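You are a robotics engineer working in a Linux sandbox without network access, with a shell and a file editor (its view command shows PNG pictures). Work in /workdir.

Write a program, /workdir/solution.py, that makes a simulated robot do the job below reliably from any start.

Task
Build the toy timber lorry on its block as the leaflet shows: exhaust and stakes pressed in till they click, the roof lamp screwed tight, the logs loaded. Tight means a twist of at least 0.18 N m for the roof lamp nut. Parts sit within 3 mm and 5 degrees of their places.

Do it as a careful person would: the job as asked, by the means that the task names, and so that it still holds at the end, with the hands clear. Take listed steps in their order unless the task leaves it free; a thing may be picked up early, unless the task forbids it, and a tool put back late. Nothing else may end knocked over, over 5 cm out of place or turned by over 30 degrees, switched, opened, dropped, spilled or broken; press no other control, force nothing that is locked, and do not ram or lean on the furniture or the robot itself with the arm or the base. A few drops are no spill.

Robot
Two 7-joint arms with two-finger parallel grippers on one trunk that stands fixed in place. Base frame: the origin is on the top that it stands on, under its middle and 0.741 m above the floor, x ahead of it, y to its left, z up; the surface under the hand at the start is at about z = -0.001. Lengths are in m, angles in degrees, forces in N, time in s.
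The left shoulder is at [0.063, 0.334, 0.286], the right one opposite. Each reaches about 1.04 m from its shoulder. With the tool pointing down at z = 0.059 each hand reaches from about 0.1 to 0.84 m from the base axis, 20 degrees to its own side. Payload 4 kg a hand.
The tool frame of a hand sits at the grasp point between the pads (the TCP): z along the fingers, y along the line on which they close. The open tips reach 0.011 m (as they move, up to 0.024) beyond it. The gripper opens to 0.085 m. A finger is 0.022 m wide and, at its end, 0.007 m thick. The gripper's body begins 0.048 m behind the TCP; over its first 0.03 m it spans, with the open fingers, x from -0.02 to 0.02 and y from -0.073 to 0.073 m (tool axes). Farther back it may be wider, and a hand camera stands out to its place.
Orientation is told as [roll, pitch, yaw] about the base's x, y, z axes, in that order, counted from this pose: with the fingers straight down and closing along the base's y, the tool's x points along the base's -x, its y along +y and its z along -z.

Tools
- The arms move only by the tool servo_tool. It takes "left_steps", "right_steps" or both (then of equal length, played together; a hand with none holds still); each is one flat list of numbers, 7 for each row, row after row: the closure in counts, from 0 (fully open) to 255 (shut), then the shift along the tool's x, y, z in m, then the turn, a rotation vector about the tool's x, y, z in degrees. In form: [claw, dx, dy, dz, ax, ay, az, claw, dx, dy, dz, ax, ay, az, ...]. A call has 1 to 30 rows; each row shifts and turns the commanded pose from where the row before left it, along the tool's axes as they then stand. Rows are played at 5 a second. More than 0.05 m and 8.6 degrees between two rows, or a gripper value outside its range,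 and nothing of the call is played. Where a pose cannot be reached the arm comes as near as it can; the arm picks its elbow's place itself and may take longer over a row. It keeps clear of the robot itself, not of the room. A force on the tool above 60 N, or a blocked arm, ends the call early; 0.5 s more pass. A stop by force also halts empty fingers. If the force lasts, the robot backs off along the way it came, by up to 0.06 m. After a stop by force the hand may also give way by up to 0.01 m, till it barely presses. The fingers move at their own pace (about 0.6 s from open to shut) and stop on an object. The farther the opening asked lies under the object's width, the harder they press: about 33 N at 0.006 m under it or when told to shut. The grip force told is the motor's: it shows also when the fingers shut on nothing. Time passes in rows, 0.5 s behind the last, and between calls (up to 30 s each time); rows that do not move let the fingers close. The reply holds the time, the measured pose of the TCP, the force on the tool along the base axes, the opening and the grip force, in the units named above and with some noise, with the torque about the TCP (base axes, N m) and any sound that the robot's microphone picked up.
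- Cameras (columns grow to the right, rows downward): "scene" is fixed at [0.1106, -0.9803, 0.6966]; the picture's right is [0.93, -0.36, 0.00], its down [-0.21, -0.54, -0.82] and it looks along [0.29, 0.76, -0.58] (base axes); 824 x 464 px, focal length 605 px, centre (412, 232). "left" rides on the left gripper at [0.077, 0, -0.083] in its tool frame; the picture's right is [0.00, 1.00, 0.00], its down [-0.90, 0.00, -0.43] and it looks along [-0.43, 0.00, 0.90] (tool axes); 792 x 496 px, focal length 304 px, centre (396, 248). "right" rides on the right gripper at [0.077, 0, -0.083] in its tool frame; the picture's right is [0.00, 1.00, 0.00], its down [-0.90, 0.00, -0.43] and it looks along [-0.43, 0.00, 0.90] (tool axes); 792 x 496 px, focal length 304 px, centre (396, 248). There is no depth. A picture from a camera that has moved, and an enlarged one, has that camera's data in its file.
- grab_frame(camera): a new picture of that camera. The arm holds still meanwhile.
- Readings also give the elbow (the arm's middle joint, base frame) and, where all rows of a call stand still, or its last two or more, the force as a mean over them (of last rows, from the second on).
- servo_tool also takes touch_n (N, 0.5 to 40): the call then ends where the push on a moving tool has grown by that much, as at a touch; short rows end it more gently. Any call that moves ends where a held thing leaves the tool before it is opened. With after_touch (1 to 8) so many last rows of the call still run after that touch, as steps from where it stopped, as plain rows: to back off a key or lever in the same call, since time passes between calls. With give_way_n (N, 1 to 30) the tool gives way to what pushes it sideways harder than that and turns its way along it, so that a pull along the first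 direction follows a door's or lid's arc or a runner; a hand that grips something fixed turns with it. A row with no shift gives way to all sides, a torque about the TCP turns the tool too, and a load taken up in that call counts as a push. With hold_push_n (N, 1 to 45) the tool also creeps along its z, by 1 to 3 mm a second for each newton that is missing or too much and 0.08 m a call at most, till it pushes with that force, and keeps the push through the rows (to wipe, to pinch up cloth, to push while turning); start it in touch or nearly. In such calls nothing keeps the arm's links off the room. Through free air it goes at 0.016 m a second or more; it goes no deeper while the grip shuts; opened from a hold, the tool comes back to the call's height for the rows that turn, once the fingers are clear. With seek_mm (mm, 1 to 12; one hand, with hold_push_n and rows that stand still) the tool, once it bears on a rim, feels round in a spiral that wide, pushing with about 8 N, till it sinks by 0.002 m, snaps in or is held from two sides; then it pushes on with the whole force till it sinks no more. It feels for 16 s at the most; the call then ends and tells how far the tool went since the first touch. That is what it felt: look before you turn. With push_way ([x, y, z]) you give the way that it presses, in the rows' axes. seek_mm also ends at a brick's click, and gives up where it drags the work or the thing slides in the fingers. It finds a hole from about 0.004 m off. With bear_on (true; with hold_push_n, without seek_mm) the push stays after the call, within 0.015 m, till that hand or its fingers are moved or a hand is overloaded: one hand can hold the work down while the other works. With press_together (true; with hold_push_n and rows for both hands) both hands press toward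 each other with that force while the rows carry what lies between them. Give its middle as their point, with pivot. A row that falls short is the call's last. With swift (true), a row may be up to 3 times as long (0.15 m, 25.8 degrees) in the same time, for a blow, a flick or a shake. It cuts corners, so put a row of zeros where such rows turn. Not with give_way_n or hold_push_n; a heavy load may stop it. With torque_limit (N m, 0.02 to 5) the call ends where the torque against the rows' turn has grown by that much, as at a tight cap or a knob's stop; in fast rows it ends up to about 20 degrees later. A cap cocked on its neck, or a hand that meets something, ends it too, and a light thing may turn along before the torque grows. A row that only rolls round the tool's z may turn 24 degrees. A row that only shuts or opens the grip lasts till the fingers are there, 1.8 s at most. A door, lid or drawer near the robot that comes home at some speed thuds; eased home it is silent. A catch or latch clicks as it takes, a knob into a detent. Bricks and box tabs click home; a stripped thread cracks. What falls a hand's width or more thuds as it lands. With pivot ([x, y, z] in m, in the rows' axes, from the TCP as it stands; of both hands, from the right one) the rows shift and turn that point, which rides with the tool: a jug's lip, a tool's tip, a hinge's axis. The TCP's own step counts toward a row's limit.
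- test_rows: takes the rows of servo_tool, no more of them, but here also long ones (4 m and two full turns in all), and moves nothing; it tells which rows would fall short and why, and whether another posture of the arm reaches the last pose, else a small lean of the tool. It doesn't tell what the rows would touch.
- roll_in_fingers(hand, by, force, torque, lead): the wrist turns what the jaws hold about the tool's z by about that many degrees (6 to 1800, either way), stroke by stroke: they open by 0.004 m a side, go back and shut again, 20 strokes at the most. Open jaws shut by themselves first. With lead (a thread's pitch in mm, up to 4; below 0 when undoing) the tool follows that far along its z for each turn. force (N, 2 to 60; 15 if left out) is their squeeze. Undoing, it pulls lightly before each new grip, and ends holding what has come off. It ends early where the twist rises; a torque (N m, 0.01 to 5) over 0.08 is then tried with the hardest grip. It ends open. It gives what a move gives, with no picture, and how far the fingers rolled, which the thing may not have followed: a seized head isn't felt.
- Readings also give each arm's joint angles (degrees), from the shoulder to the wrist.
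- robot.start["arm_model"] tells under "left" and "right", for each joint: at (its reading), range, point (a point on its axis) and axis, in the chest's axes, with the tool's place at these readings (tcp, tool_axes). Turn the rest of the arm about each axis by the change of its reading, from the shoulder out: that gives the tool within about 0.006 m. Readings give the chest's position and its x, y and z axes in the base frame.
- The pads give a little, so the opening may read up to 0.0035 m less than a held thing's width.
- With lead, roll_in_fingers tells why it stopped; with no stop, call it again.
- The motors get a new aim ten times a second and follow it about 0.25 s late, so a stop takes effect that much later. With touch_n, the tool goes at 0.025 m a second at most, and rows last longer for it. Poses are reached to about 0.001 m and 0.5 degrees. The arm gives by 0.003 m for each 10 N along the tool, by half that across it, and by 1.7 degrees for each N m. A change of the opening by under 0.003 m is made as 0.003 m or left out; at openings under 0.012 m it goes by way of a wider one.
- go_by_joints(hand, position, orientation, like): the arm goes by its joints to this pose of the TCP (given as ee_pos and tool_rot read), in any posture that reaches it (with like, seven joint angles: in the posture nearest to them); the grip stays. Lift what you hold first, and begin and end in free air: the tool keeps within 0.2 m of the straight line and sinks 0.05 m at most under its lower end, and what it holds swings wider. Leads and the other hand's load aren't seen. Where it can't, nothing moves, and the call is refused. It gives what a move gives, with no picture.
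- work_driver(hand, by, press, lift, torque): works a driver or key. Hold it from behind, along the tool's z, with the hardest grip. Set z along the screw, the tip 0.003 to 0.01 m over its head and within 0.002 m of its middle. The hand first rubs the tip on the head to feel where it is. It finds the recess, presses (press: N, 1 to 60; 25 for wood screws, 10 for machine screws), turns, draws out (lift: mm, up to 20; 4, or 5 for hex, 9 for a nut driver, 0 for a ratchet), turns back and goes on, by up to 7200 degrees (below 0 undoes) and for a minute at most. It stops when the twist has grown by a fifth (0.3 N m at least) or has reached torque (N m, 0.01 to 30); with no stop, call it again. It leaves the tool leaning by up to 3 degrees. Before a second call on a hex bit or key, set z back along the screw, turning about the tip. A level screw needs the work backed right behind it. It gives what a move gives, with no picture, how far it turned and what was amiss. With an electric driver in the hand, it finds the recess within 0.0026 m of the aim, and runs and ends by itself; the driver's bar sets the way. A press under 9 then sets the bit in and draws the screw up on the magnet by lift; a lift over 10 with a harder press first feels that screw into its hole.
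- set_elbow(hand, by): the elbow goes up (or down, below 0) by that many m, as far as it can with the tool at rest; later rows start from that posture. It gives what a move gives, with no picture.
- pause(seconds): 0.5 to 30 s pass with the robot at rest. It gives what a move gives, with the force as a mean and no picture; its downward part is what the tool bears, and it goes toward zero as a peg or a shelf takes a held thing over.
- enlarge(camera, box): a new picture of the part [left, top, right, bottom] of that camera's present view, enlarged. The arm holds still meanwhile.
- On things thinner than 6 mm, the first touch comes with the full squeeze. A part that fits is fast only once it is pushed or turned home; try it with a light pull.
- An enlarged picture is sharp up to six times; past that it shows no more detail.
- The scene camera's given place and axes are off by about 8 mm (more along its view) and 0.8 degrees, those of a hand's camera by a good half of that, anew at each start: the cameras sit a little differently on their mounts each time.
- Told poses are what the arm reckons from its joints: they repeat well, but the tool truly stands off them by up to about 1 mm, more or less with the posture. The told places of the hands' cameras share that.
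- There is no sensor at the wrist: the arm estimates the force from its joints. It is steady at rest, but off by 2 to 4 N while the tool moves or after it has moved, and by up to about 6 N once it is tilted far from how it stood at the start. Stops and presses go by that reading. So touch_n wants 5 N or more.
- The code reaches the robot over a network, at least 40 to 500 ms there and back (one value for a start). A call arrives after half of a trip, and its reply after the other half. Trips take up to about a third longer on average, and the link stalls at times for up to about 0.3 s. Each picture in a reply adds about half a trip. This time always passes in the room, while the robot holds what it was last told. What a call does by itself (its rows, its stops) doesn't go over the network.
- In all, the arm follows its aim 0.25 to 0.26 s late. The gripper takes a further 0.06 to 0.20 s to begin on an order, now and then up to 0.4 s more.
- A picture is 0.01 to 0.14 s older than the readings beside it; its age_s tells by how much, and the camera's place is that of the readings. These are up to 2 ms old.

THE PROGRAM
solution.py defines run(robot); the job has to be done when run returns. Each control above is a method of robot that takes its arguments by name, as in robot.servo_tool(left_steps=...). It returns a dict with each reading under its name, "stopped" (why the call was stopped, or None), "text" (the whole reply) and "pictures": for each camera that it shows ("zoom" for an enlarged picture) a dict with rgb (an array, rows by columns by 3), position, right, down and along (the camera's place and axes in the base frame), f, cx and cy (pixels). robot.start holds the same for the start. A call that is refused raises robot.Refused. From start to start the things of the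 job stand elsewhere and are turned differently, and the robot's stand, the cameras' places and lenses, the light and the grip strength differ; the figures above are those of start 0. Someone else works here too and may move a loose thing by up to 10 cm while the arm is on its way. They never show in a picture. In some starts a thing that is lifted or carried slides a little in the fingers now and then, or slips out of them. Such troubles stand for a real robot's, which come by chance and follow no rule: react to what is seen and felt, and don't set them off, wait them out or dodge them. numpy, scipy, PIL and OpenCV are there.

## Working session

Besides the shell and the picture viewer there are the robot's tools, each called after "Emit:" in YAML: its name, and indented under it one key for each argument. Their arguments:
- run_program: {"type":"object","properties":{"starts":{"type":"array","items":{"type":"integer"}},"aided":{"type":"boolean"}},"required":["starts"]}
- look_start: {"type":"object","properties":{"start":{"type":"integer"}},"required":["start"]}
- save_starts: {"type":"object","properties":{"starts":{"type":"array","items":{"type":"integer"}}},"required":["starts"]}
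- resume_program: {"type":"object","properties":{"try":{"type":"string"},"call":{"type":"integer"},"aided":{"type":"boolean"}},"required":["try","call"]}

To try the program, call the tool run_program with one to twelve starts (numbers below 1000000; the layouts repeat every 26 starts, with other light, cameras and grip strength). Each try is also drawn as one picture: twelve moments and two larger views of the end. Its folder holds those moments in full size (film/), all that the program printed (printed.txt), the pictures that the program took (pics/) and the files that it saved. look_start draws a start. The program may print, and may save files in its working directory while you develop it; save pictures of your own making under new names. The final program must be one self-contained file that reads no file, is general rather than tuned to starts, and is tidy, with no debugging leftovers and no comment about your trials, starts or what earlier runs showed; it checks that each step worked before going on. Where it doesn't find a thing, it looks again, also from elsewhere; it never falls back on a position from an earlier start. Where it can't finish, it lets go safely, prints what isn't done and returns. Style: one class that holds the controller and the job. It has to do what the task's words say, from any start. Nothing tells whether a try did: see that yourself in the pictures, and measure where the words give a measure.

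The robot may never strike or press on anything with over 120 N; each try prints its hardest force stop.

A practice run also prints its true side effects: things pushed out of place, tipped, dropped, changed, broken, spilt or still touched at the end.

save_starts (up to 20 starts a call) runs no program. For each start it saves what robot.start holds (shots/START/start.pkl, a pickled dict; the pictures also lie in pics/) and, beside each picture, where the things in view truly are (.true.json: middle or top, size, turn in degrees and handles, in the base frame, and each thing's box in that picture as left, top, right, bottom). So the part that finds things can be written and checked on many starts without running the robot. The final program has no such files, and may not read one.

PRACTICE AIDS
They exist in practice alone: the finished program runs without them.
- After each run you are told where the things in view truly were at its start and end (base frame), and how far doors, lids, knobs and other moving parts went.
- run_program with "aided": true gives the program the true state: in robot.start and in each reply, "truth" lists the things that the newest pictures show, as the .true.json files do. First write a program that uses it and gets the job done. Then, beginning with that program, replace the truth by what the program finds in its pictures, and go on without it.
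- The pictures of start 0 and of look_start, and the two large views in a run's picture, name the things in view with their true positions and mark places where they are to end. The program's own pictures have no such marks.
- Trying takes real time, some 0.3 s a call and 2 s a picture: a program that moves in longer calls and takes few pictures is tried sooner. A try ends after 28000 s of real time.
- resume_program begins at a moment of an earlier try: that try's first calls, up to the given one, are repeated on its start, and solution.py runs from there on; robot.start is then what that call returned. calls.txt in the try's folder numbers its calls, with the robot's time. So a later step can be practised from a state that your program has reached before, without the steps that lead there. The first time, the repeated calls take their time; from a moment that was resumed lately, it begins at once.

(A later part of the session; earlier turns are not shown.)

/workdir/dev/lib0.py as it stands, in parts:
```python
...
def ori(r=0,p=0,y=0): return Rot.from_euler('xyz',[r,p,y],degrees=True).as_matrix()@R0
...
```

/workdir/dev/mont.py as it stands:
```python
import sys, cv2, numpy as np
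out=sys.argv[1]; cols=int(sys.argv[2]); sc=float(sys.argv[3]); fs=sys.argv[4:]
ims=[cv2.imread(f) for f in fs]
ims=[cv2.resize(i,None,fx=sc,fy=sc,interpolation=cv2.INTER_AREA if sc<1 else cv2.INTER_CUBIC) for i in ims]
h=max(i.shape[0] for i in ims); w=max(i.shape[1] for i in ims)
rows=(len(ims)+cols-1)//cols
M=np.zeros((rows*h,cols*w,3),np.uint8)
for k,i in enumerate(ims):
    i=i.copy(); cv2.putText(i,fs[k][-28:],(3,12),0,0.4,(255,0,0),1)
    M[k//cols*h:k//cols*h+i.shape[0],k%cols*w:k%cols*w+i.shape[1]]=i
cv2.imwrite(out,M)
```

View /workdir/dev/m.png

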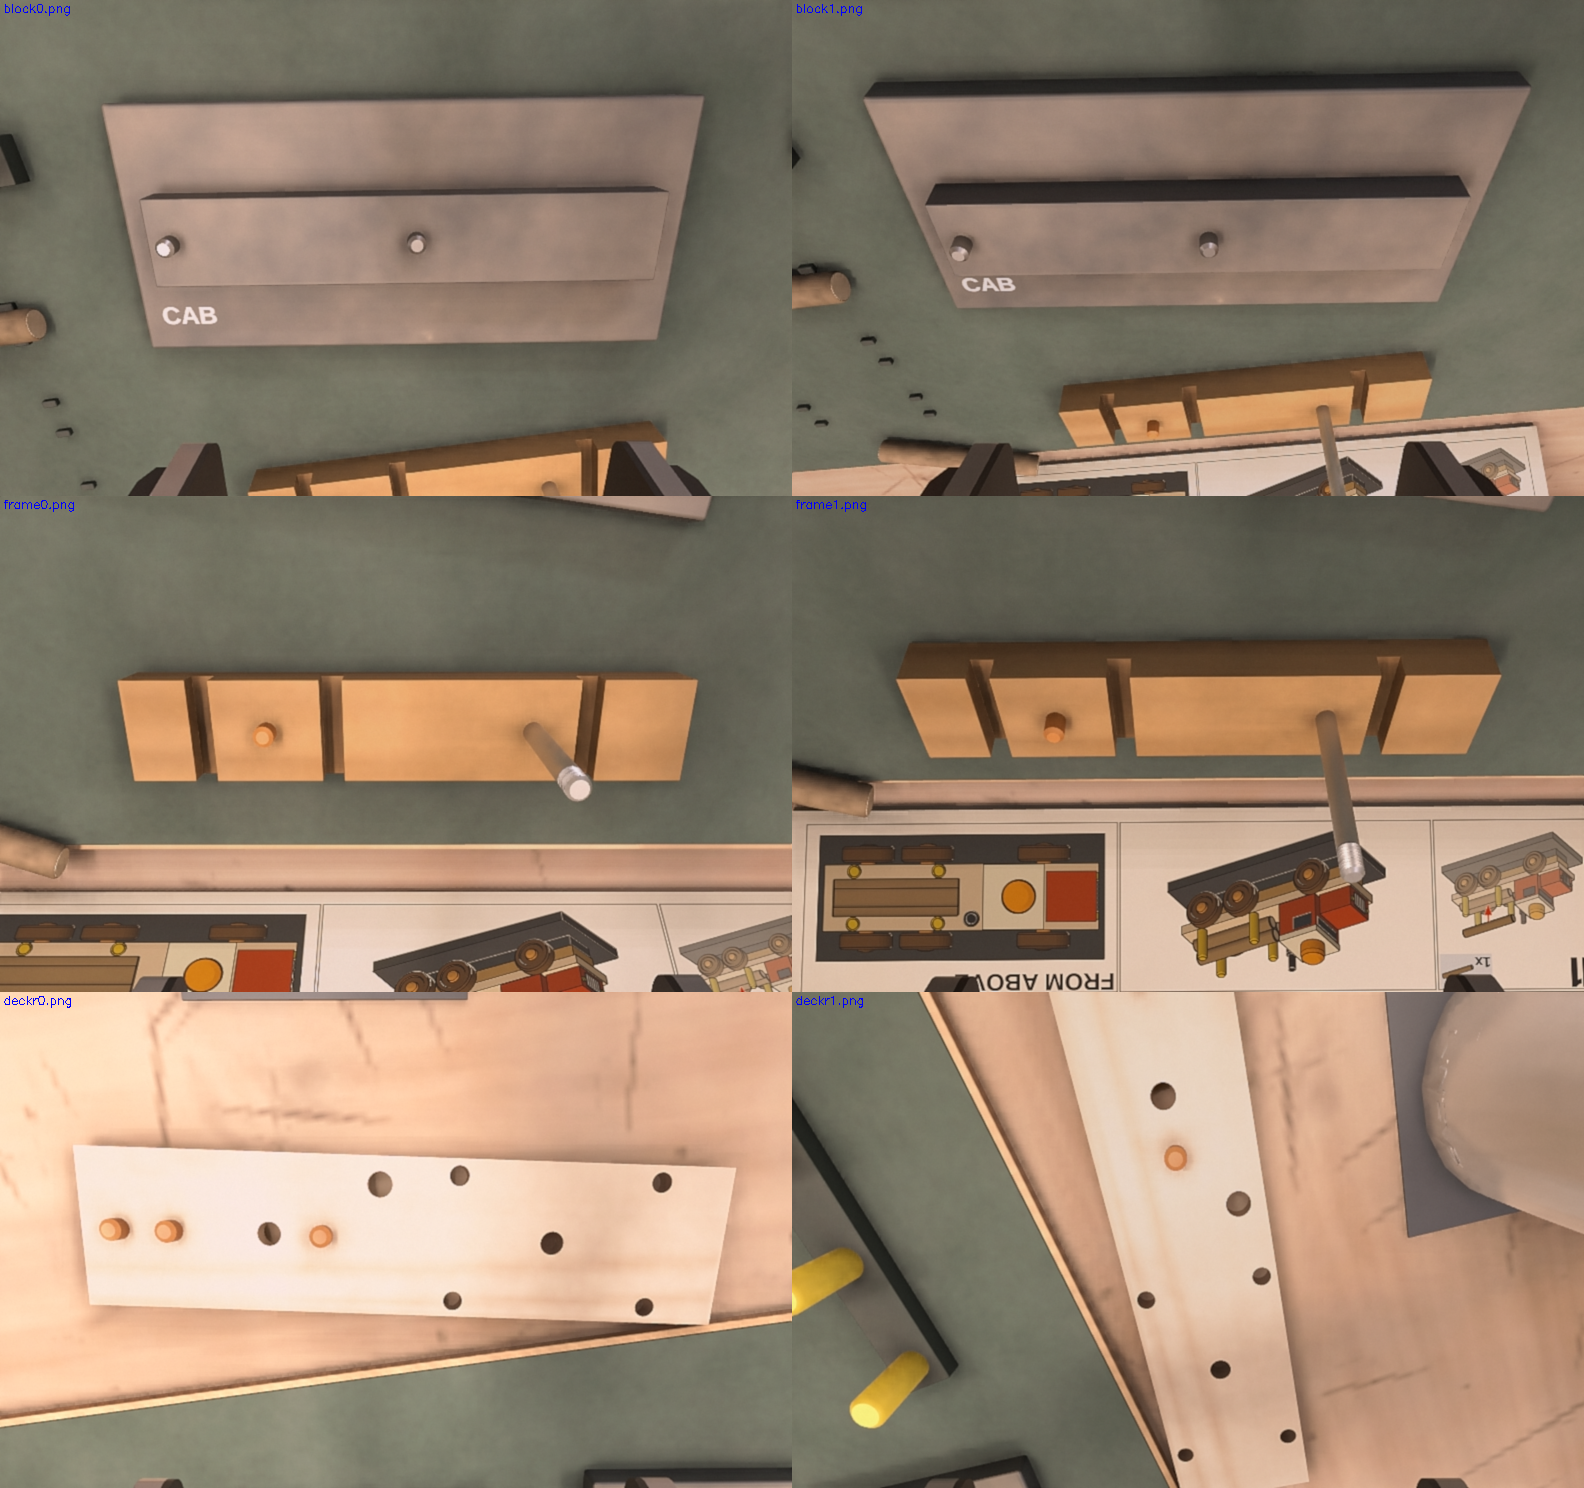

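View /workdir/runs/004_start0/film.png

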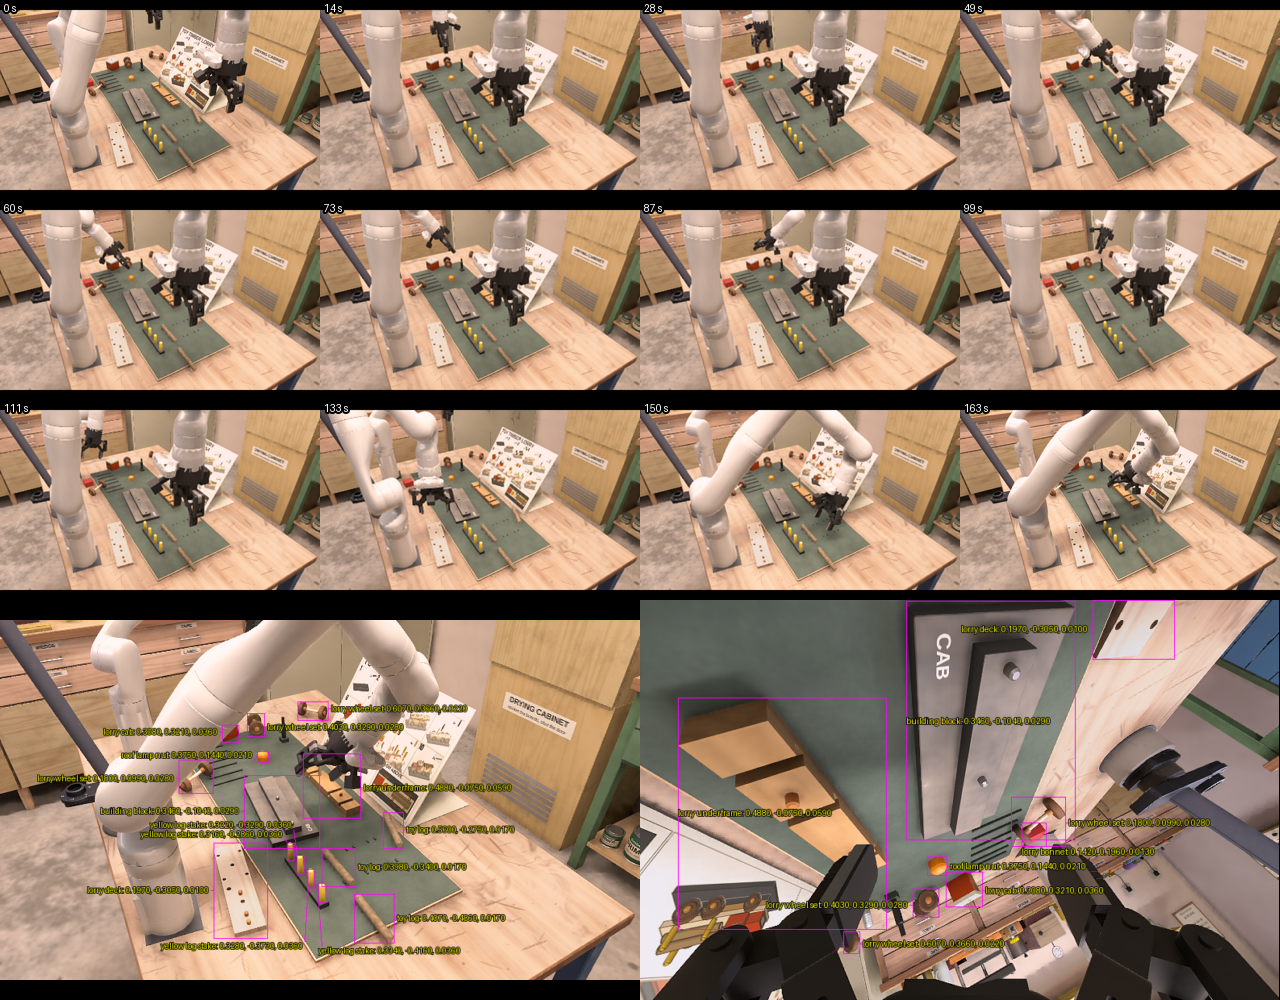

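```bash
cd /workdir/runs/004_start0; python3 ../../dev/mont.py ../../dev/m.png 4 0.6 nut0.png nut1.png exh1.png exh2.png cab0.png cab1.png cab2.png cab3.png wheel0.png wheel1.png bonnet0.png bonnet1.png stake[r]0.png staker1.png logr0.png cal0.png
```

```text
(no output)
```

View /workdir/dev/m.png

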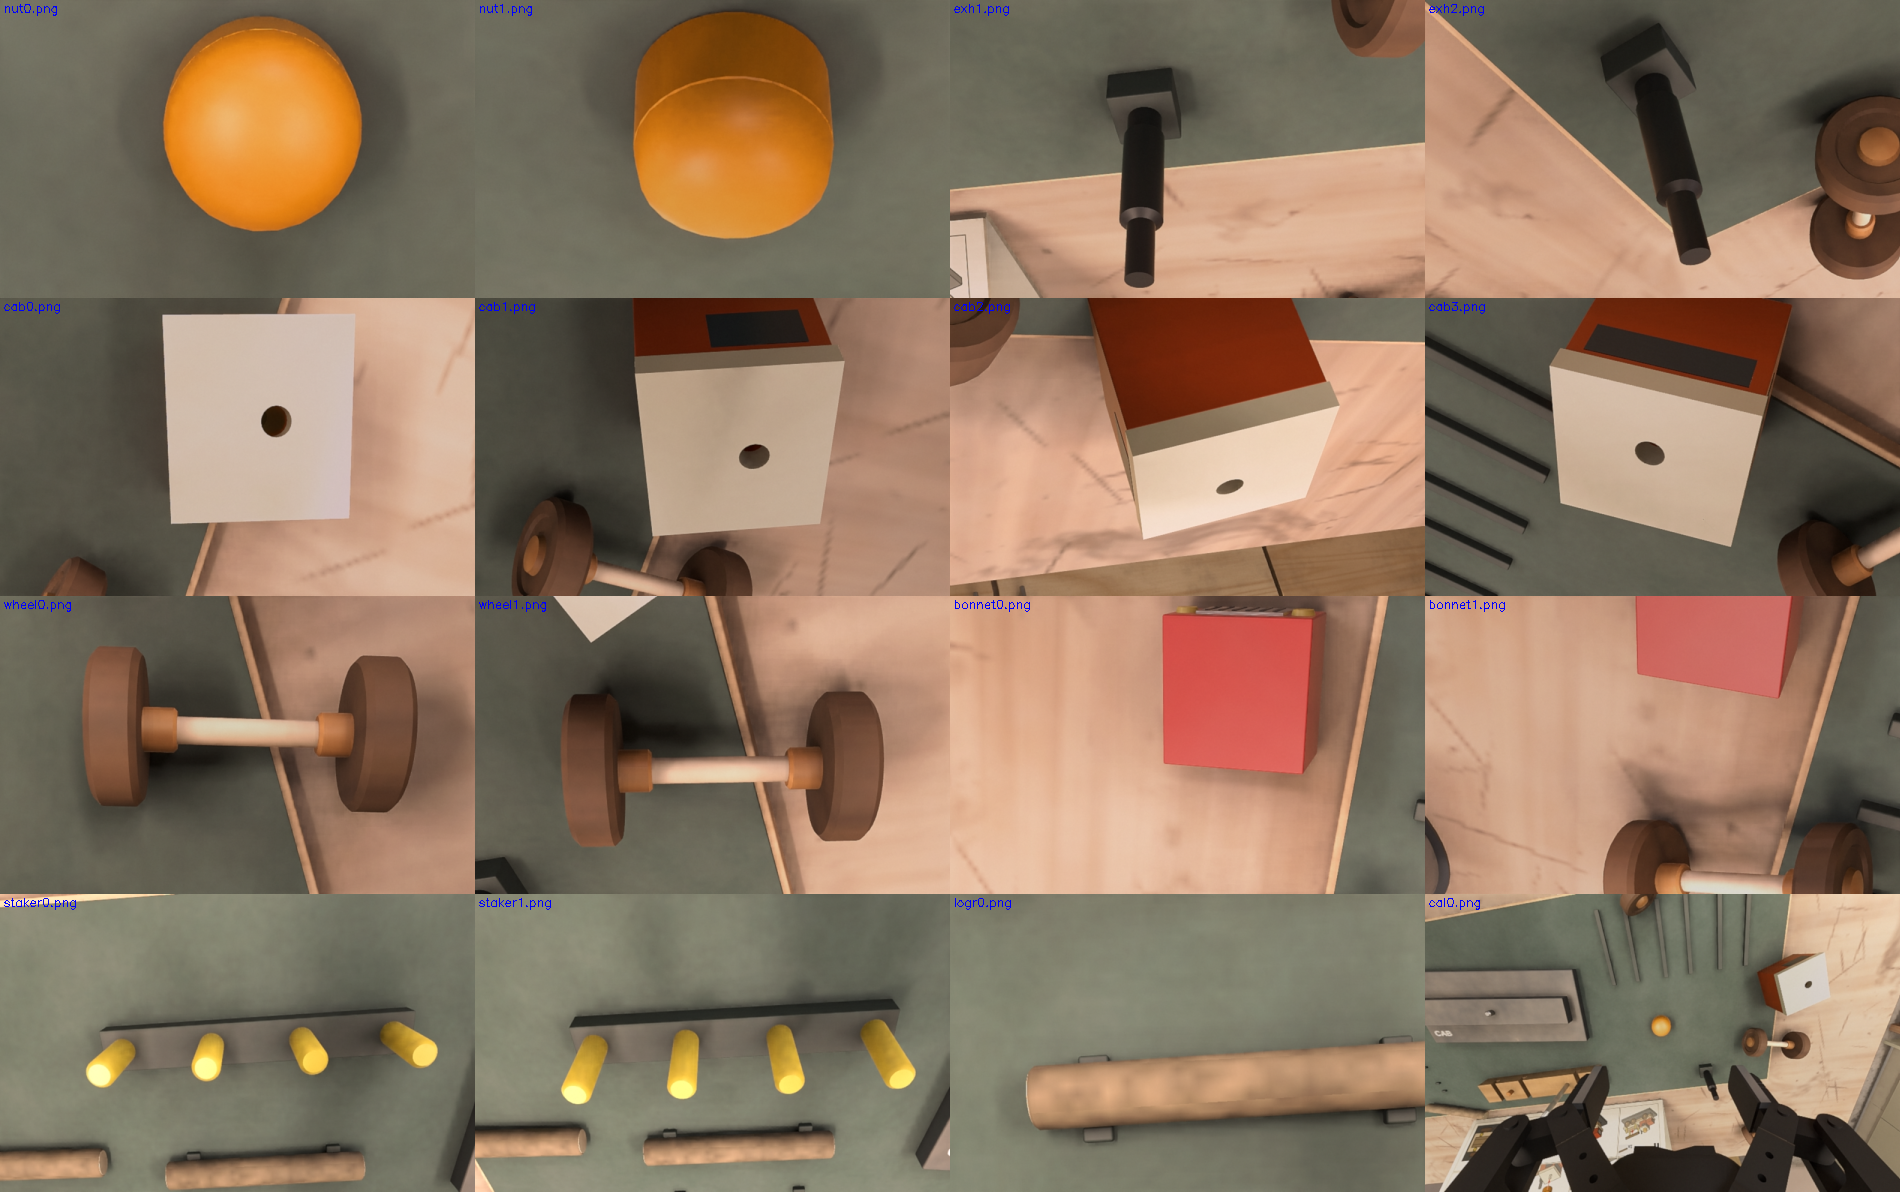

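```bash
cd /workdir; cat > dev/chk1.py <<'E'
import pickle,glob,numpy as np
from scipy.spatial.transform import Rotation as Rot
from lib0 import ori
np.set_printoptions(precision=2,suppress=True,linewidth=150)
def rel(pic,rd,h):
    R=ori(*rd[h+'_tool_rot']);p=np.array(rd[h+'_ee_pos'])
    C=np.c_[pic['right'],pic['down'],pic['along']]
    a=np.radians(25.4)
    N=np.c_[[0,1,0],[-np.cos(a),0,-np.sin(a)],[-np.sin(a),0,np.cos(a)]]
    return R.T@(pic['position']-p)*1000, np.degrees(Rot.from_matrix(R.T@C@N.T).as_rotvec())
for f in sorted(glob.glob('../runs/004_start0/*.pkl'))[::2]:
    d=pickle.load(open(f,'rb')); h='right' if f[-6]=='r' else 'left'
    print(f[-12:],*rel(d['pic'],d['read'],h))
for s in range(10):
    d=pickle.load(open(f'../shots/{s}/start.pkl','rb'))
    for h in('left','right'): print(s,h,*rel(d['pictures'][h],d,h),d['pictures'][h]['f'],d['pictures'][h]['rgb'].shape,d[h+'_width'])
E
cd dev; python3 chk1.py; cd ..; python3 dev/mont.py dev/m.png 4 0.6 shots/{1,2,5,7,8,10,11,14}/pics/000_{left,right}.png
```

```text
0/block0.pkl [ 76.8    0.09 -83.6 ] [ 0.13 -0.06 -0.04]
0/block2.pkl [ 77.07  -0.06 -83.74] [ 0.1  -0.16 -0.13]
/blockr1.pkl [ 75.45   0.72 -82.15] [-0.02  0.04  0.04]
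/bonnet1.pkl [ 76.91  -0.05 -83.64] [ 0.09 -0.24 -0.07]
rt0/cab0.pkl [ 77.11  -0.07 -83.85] [ 0.07 -0.03 -0.04]
rt0/cab2.pkl [ 76.72   0.2  -83.91] [-0.05 -0.03  0.02]
rt0/cal0.pkl [ 76.7   -0.25 -83.6 ] [ 0.07 -0.03 -0.07]
rt0/cal2.pkl [ 76.45   0.22 -83.53] [-0.13 -0.02 -0.06]
rt0/cal4.pkl [ 76.81  -0.21 -83.57] [-0.06 -0.04 -0.07]
rt0/cal6.pkl [ 76.63   0.33 -83.61] [ 0.1  -0.01  0.03]
rt0/cal8.pkl [ 76.95  -0.18 -83.4 ] [ 0.05 -0.18 -0.11]
0/deckr1.pkl [ 75.67   0.42 -82.  ] [-0.    0.08 -0.03]
rt0/exh0.pkl [ 76.75   0.12 -83.68] [ 0.08 -0.04 -0.06]
rt0/exh2.pkl [ 76.79   0.49 -83.67] [ 0.01 -0.02 -0.05]
0/frame1.pkl [ 76.92  -0.18 -83.54] [ 0.06 -0.06 -0.13]
t0/logr0.pkl [ 75.68   0.6  -81.72] [ 0.11 -0.1  -0.02]
rt0/nut0.pkl [ 76.69   0.1  -83.53] [ 0.14 -0.08 -0.1 ]
rt0/nut2.pkl [ 76.44   0.08 -83.66] [ 0.    0.07 -0.03]
/staker1.pkl [ 75.79   0.51 -82.01] [ 0.12 -0.07 -0.1 ]
0/wheel0.pkl [ 76.85  -0.02 -83.46] [ 0.19 -0.08 -0.04]
0/wheel2.pkl [ 76.56   0.09 -83.65] [-0.01  0.05 -0.06]
0 left [ 76.8   -0.05 -83.7 ] [ 0.09 -0.04 -0.07] 304.4 (496, 792, 3) 0.0853
0 right [ 75.6   0.7 -82.2] [ 0.13 -0.06 -0.05] 304.4 (496, 792, 3) 0.0853
1 left [ 76.7  -0.2 -83.8] [-0.09 -0.09  0.02] 304.4 (496, 792, 3) 0.0853
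1 right [ 75.7    0.47 -82.2 ] [-0.13 -0.11 -0.01] 304.4 (496, 792, 3) 0.0853
2 left [ 76.9   0.3 -83.7] [ 0.01 -0.09 -0.12] 304.4 (496, 792, 3) 0.0851
2 right [ 75.6    0.34 -82.  ] [-0.03 -0.   -0.11] 304.4 (496, 792, 3) 0.0851
3 left [ 76.8    0.13 -83.7 ] [-0.04 -0.12 -0.03] 304.4 (496, 792, 3) 0.0851
3 right [ 75.44   0.63 -82.07] [-0.05 -0.19 -0.01] 304.4 (496, 792, 3) 0.0851
4 left [ 75.8   -0.27 -82.2 ] [-0.03 -0.08  0.12] 304.4 (496, 792, 3) 0.0851
4 right [ 75.4   0.7 -81.7] [ 0.04 -0.11  0.07] 304.4 (496, 792, 3) 0.0851
5 left [ 77.3   0.4 -83.5] [-0.04 -0.12 -0.01] 304.4 (496, 792, 3) 0.085
5 right [ 75.66   0.86 -81.83] [-0.07 -0.14  0.02] 304.4 (496, 792, 3) 0.085
6 left [ 76.9   0.  -83.9] [ 0.05 -0.03 -0.08] 304.4 (496, 792, 3) 0.0852
6 right [ 75.7   0.7 -81.9] [ 0.03 -0.09 -0.02] 304.4 (496, 792, 3) 0.0852
7 left [ 76.8    0.23 -83.4 ] [-0.03 -0.12 -0.03] 304.4 (496, 792, 3) 0.0851
7 right [ 75.66   0.73 -81.93] [ 0.01 -0.08  0.03] 304.4 (496, 792, 3) 0.0851
8 left [ 76.65   0.3  -83.93] [-0.06 -0.15 -0.02] 304.4 (496, 792, 3) 0.0853
8 right [ 75.5   0.3 -82. ] [-0.07 -0.17 -0.  ] 304.4 (496, 792, 3) 0.0853
9 left [ 77.05   0.13 -83.73] [ 0.05 -0.06  0.05] 304.4 (496, 792, 3) 0.0853
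9 right [ 75.7   0.5 -81.9] [ 0.07 -0.1   0.09] 304.4 (496, 792, 3) 0.0853
```

View /workdir/dev/m.png

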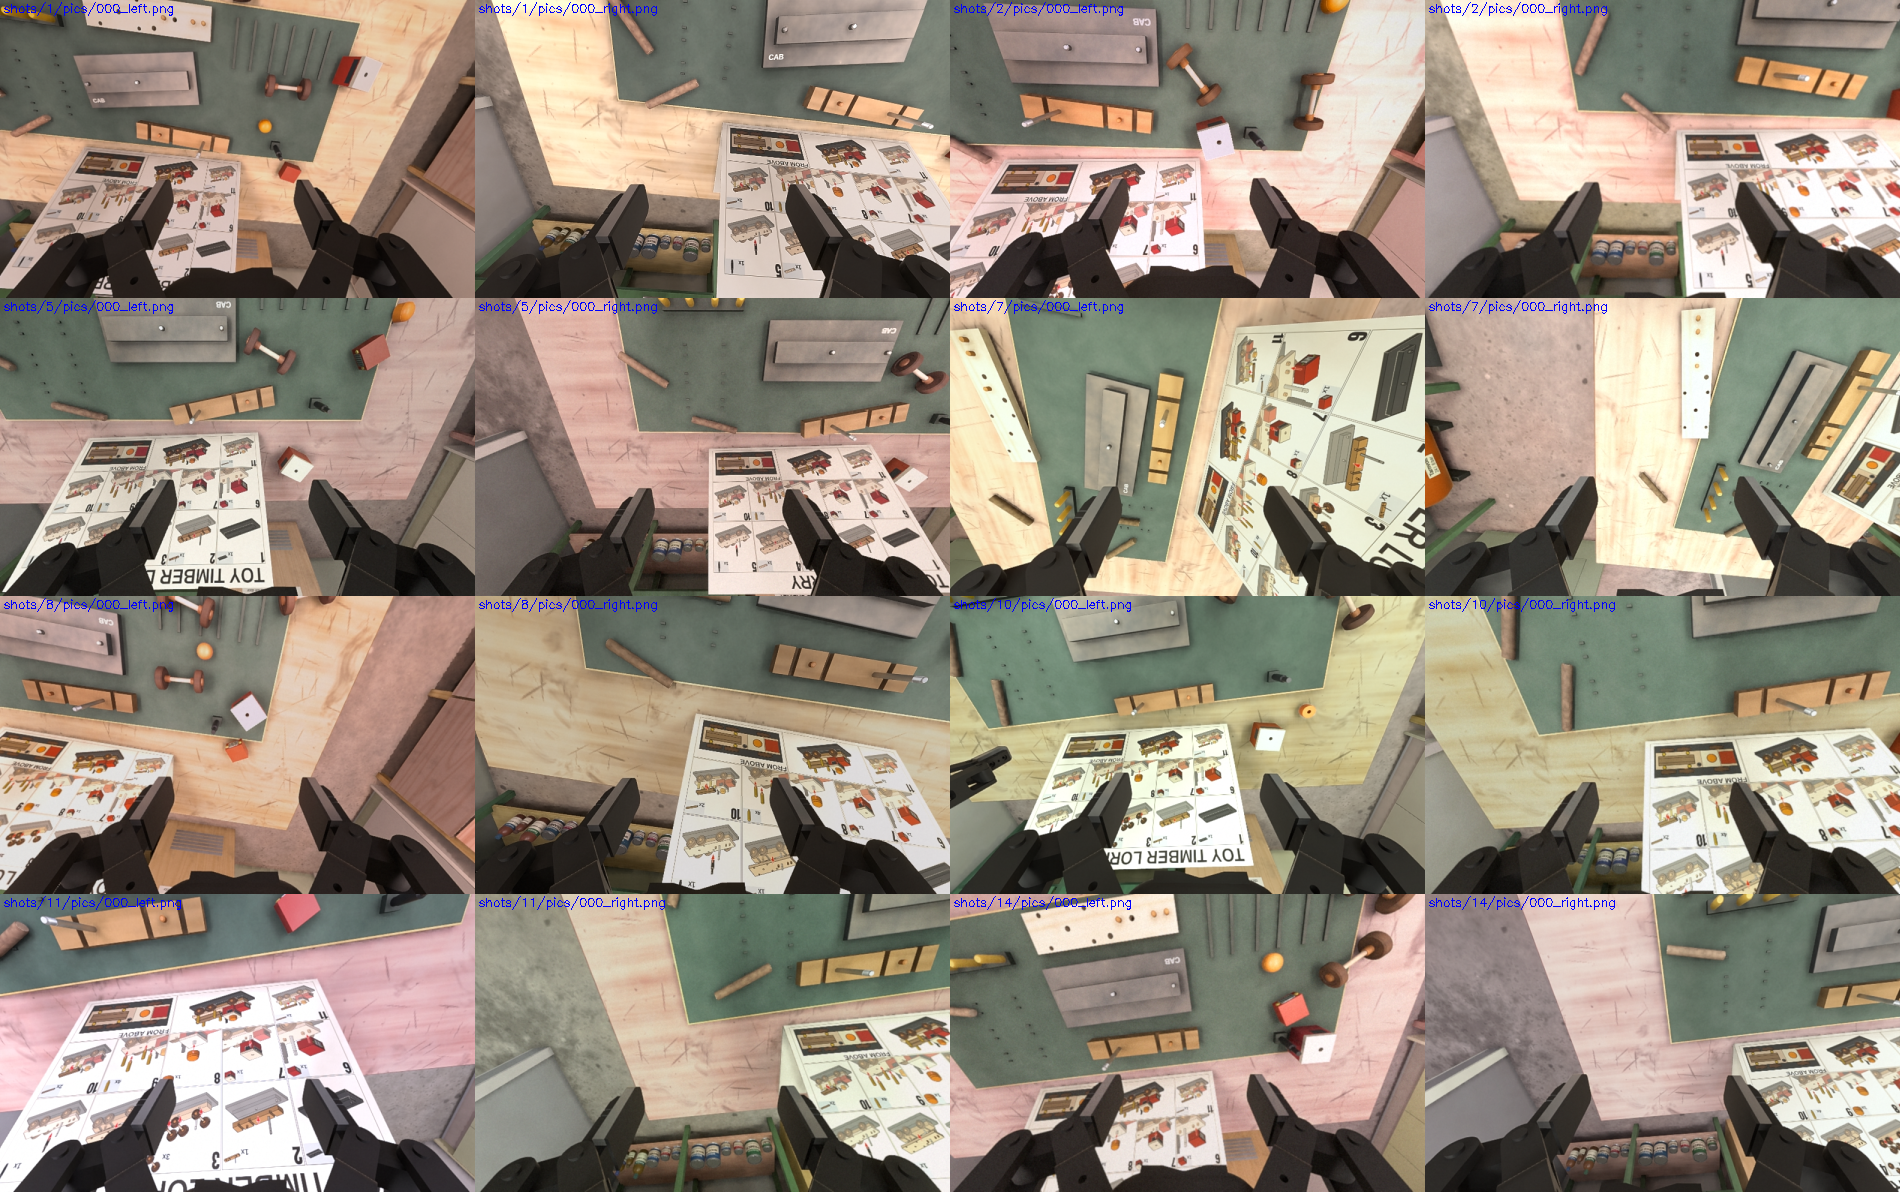

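```bash
cd /workdir; cat > dev/ba.py <<'E'
import pickle,glob,numpy as np,cv2,sys
from scipy.spatial.transform import Rotation as Rot
from scipy.optimize import least_squares
from scipy.sparse import lil_matrix
from lib0 import ori
np.set_printoptions(precision=2,suppress=True,linewidth=150)
def load(f):
    d=pickle.load(open(f,'rb'));p=d['pic'];p['img']=cv2.imread(f[:-4]+'.png');p['C']=np.c_[p['right'],p['down'],p['along']]
    p['C']=Rot.from_matrix(p['C']).as_matrix();p['name']=f.split('/')[-1];p['read']=d['read'];return p
def run(fs,free=False):
    V=[load(f) for f in fs]
    sift=cv2.SIFT_create(contrastThreshold=0.012,enable_precise_upscale=True)
    for v in V:
        g=cv2.cvtColor(v['img'],cv2.COLOR_BGR2GRAY)
        yy=(np.arange(496)-v['cy'])/v['f']
        m=np.zeros_like(g);m[yy<0.1]=255
        k,d=sift.detectAndCompute(g,m);v['k']=np.array([a.pt for a in k])+.5;v['d']=d
        v['ray']=np.c_[(v['k']-[v['cx'],v['cy']])/v['f'],np.ones(len(k))]
    M=[]
    for i in range(len(V)):
        for j in range(i):
            a,b=V[i],V[j]
            if np.linalg.norm(a['position']-b['position'])<.03: continue
            for m,n in cv2.BFMatcher().knnMatch(a['d'],b['d'],k=2):
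                if m.distance<.7*n.distance: M.append((i,j,m.queryIdx,m.trainIdx))
    M=np.array(M);I,J=M[:,0],M[:,1]
    ra=np.array([V[i]['ray'][k] for i,_,k,_ in M]);rb=np.array([V[j]['ray'][k] for _,j,_,k in M])
    P=np.array([v['position'] for v in V]);C=np.array([v['C'] for v in V]);F=np.array([v['f'] for v in V])
    def poses(x):
        Cs=C@Rot.from_rotvec(np.radians(x[3:6])).as_matrix();Ps=P+C@x[:3]/1000
        if len(x)>8:
            y=x[8:].reshape(-1,6);Ps=Ps+y[:,:3]/1000;Cs=Rot.from_rotvec(np.radians(y[:,3:])).as_matrix()@Cs
        return Ps,Cs
    def res(x,full=False):
        Ps,Cs=poses(x)
        def un(r): 
            r=r.copy(); r[:,:2]*=(1+x[6]/100*FREE+x[7]/100*FREE*(r[:,:2]**2).sum(1,keepdims=True)); return r
        a=np.einsum('nij,nj->ni',Cs[I],un(ra));b=np.einsum('nij,nj->ni',Cs[J],un(rb))
        n=np.cross(a,b);nn=np.linalg.norm(n,axis=1);d=Ps[J]-Ps[I]
        s=(np.cross(d,b)*n).sum(1)/nn**2;t=(np.cross(d,a)*n).sum(1)/nn**2
        e=(d*n).sum(1)/nn/np.hypot(s/F[I],t/F[J])
        if full: return e,Ps[I]+a*s[:,None],s,t
        return np.r_[e[ok],x[8:]*np.tile([.2,.2,.2,2,2,2],(len(x)-8)//6)]
    global FREE; FREE=free
    e,X,s,t=res(np.zeros(8),True);ok=(np.abs(e)<30)&(s>.05)&(t>.05)&(np.abs(X[:,2]-.03)<.12)
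    x=np.zeros(8)
    for sc in(5,1,.5): x=least_squares(res,x,loss='cauchy',f_scale=sc).x
    e=res(x,True)[0];print('mount',x,'n',ok.sum(),'med',np.median(np.abs(e[ok])))
    ok&=np.abs(e)<6
    x2=np.r_[x,np.zeros(6*len(V))]
    for sc in(1,.4): x2=least_squares(res,x2,loss='cauchy',f_scale=sc).x
    e=res(x2,True)[0];print('mount',x2[:8],'med',np.median(np.abs(e[ok])))
    for k,v in enumerate(V): print(v['name'],x2[8:].reshape(-1,6)[k],(ok&((I==k)|(J==k))).sum())
    return V,poses(x2)
if __name__=='__main__':
    run(sorted(glob.glob('../runs/004_start0/cal*.pkl')))
    run(sorted(glob.glob('../runs/004_start0/cal*.pkl')),True)
E
cd dev; time python3 ba.py
```

```text
mount [ -4.78   5.35 -10.6    0.06   0.08   0.19   0.     0.  ] n 974 med 0.27419567538456474
mount [    -4.44      6.09    -10.11      0.09      0.04      0.15 -11872.39  -7132.64] med 0.19773973996426158
cal0.pkl [ 0.46 -0.09  0.69  0.06  0.12  0.  ] 123
cal1.pkl [ 0.42 -0.28 -0.13  0.06  0.03  0.04] 276
cal2.pkl [-0.42 -0.12  0.22  0.01 -0.05 -0.02] 119
cal3.pkl [-0.61  0.08  0.08  0.02 -0.01 -0.01] 80
cal4.pkl [-0.22 -0.09  0.24 -0.02  0.01  0.  ] 245
cal5.pkl [ 0.41 -0.16 -0.45 -0.01 -0.01  0.08] 242
cal6.pkl [-0.23 -0.3  -0.03 -0.02 -0.02 -0.03] 262
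cal7.pkl [-0.08  0.58 -0.2  -0.05  0.   -0.02] 251
cal8.pkl [ 0.25  0.43 -0.38 -0.04 -0.02 -0.04] 206
mount [ -4.79   5.56 -11.15   0.1    0.09   0.18  -0.02  -0.2 ] n 974 med 0.26780348562568845
mount [-4.43  6.12 -9.96  0.1   0.04  0.16  0.01 -0.05] med 0.19436808204230901
cal0.pkl [ 0.46 -0.08  0.69  0.05  0.12  0.01] 124
cal1.pkl [ 0.43 -0.31 -0.13  0.06  0.03  0.04] 276
cal2.pkl [-0.43 -0.12  0.23  0.01 -0.05 -0.02] 119
cal3.pkl [-0.62  0.07  0.06  0.02 -0.01 -0.01] 81
cal4.pkl [-0.2  -0.1   0.23 -0.01  0.02  0.  ] 245
cal5.pkl [ 0.41 -0.16 -0.4  -0.02 -0.01  0.08] 242
cal6.pkl [-0.21 -0.28 -0.08 -0.03 -0.04 -0.03] 262
cal7.pkl [-0.12  0.61 -0.21 -0.05 -0.01 -0.02] 251
cal8.pkl [ 0.26  0.43 -0.33 -0.02 -0.01 -0.04] 206
real	0m2.967s
user	0m4.547s
sys	0m0.280s
```

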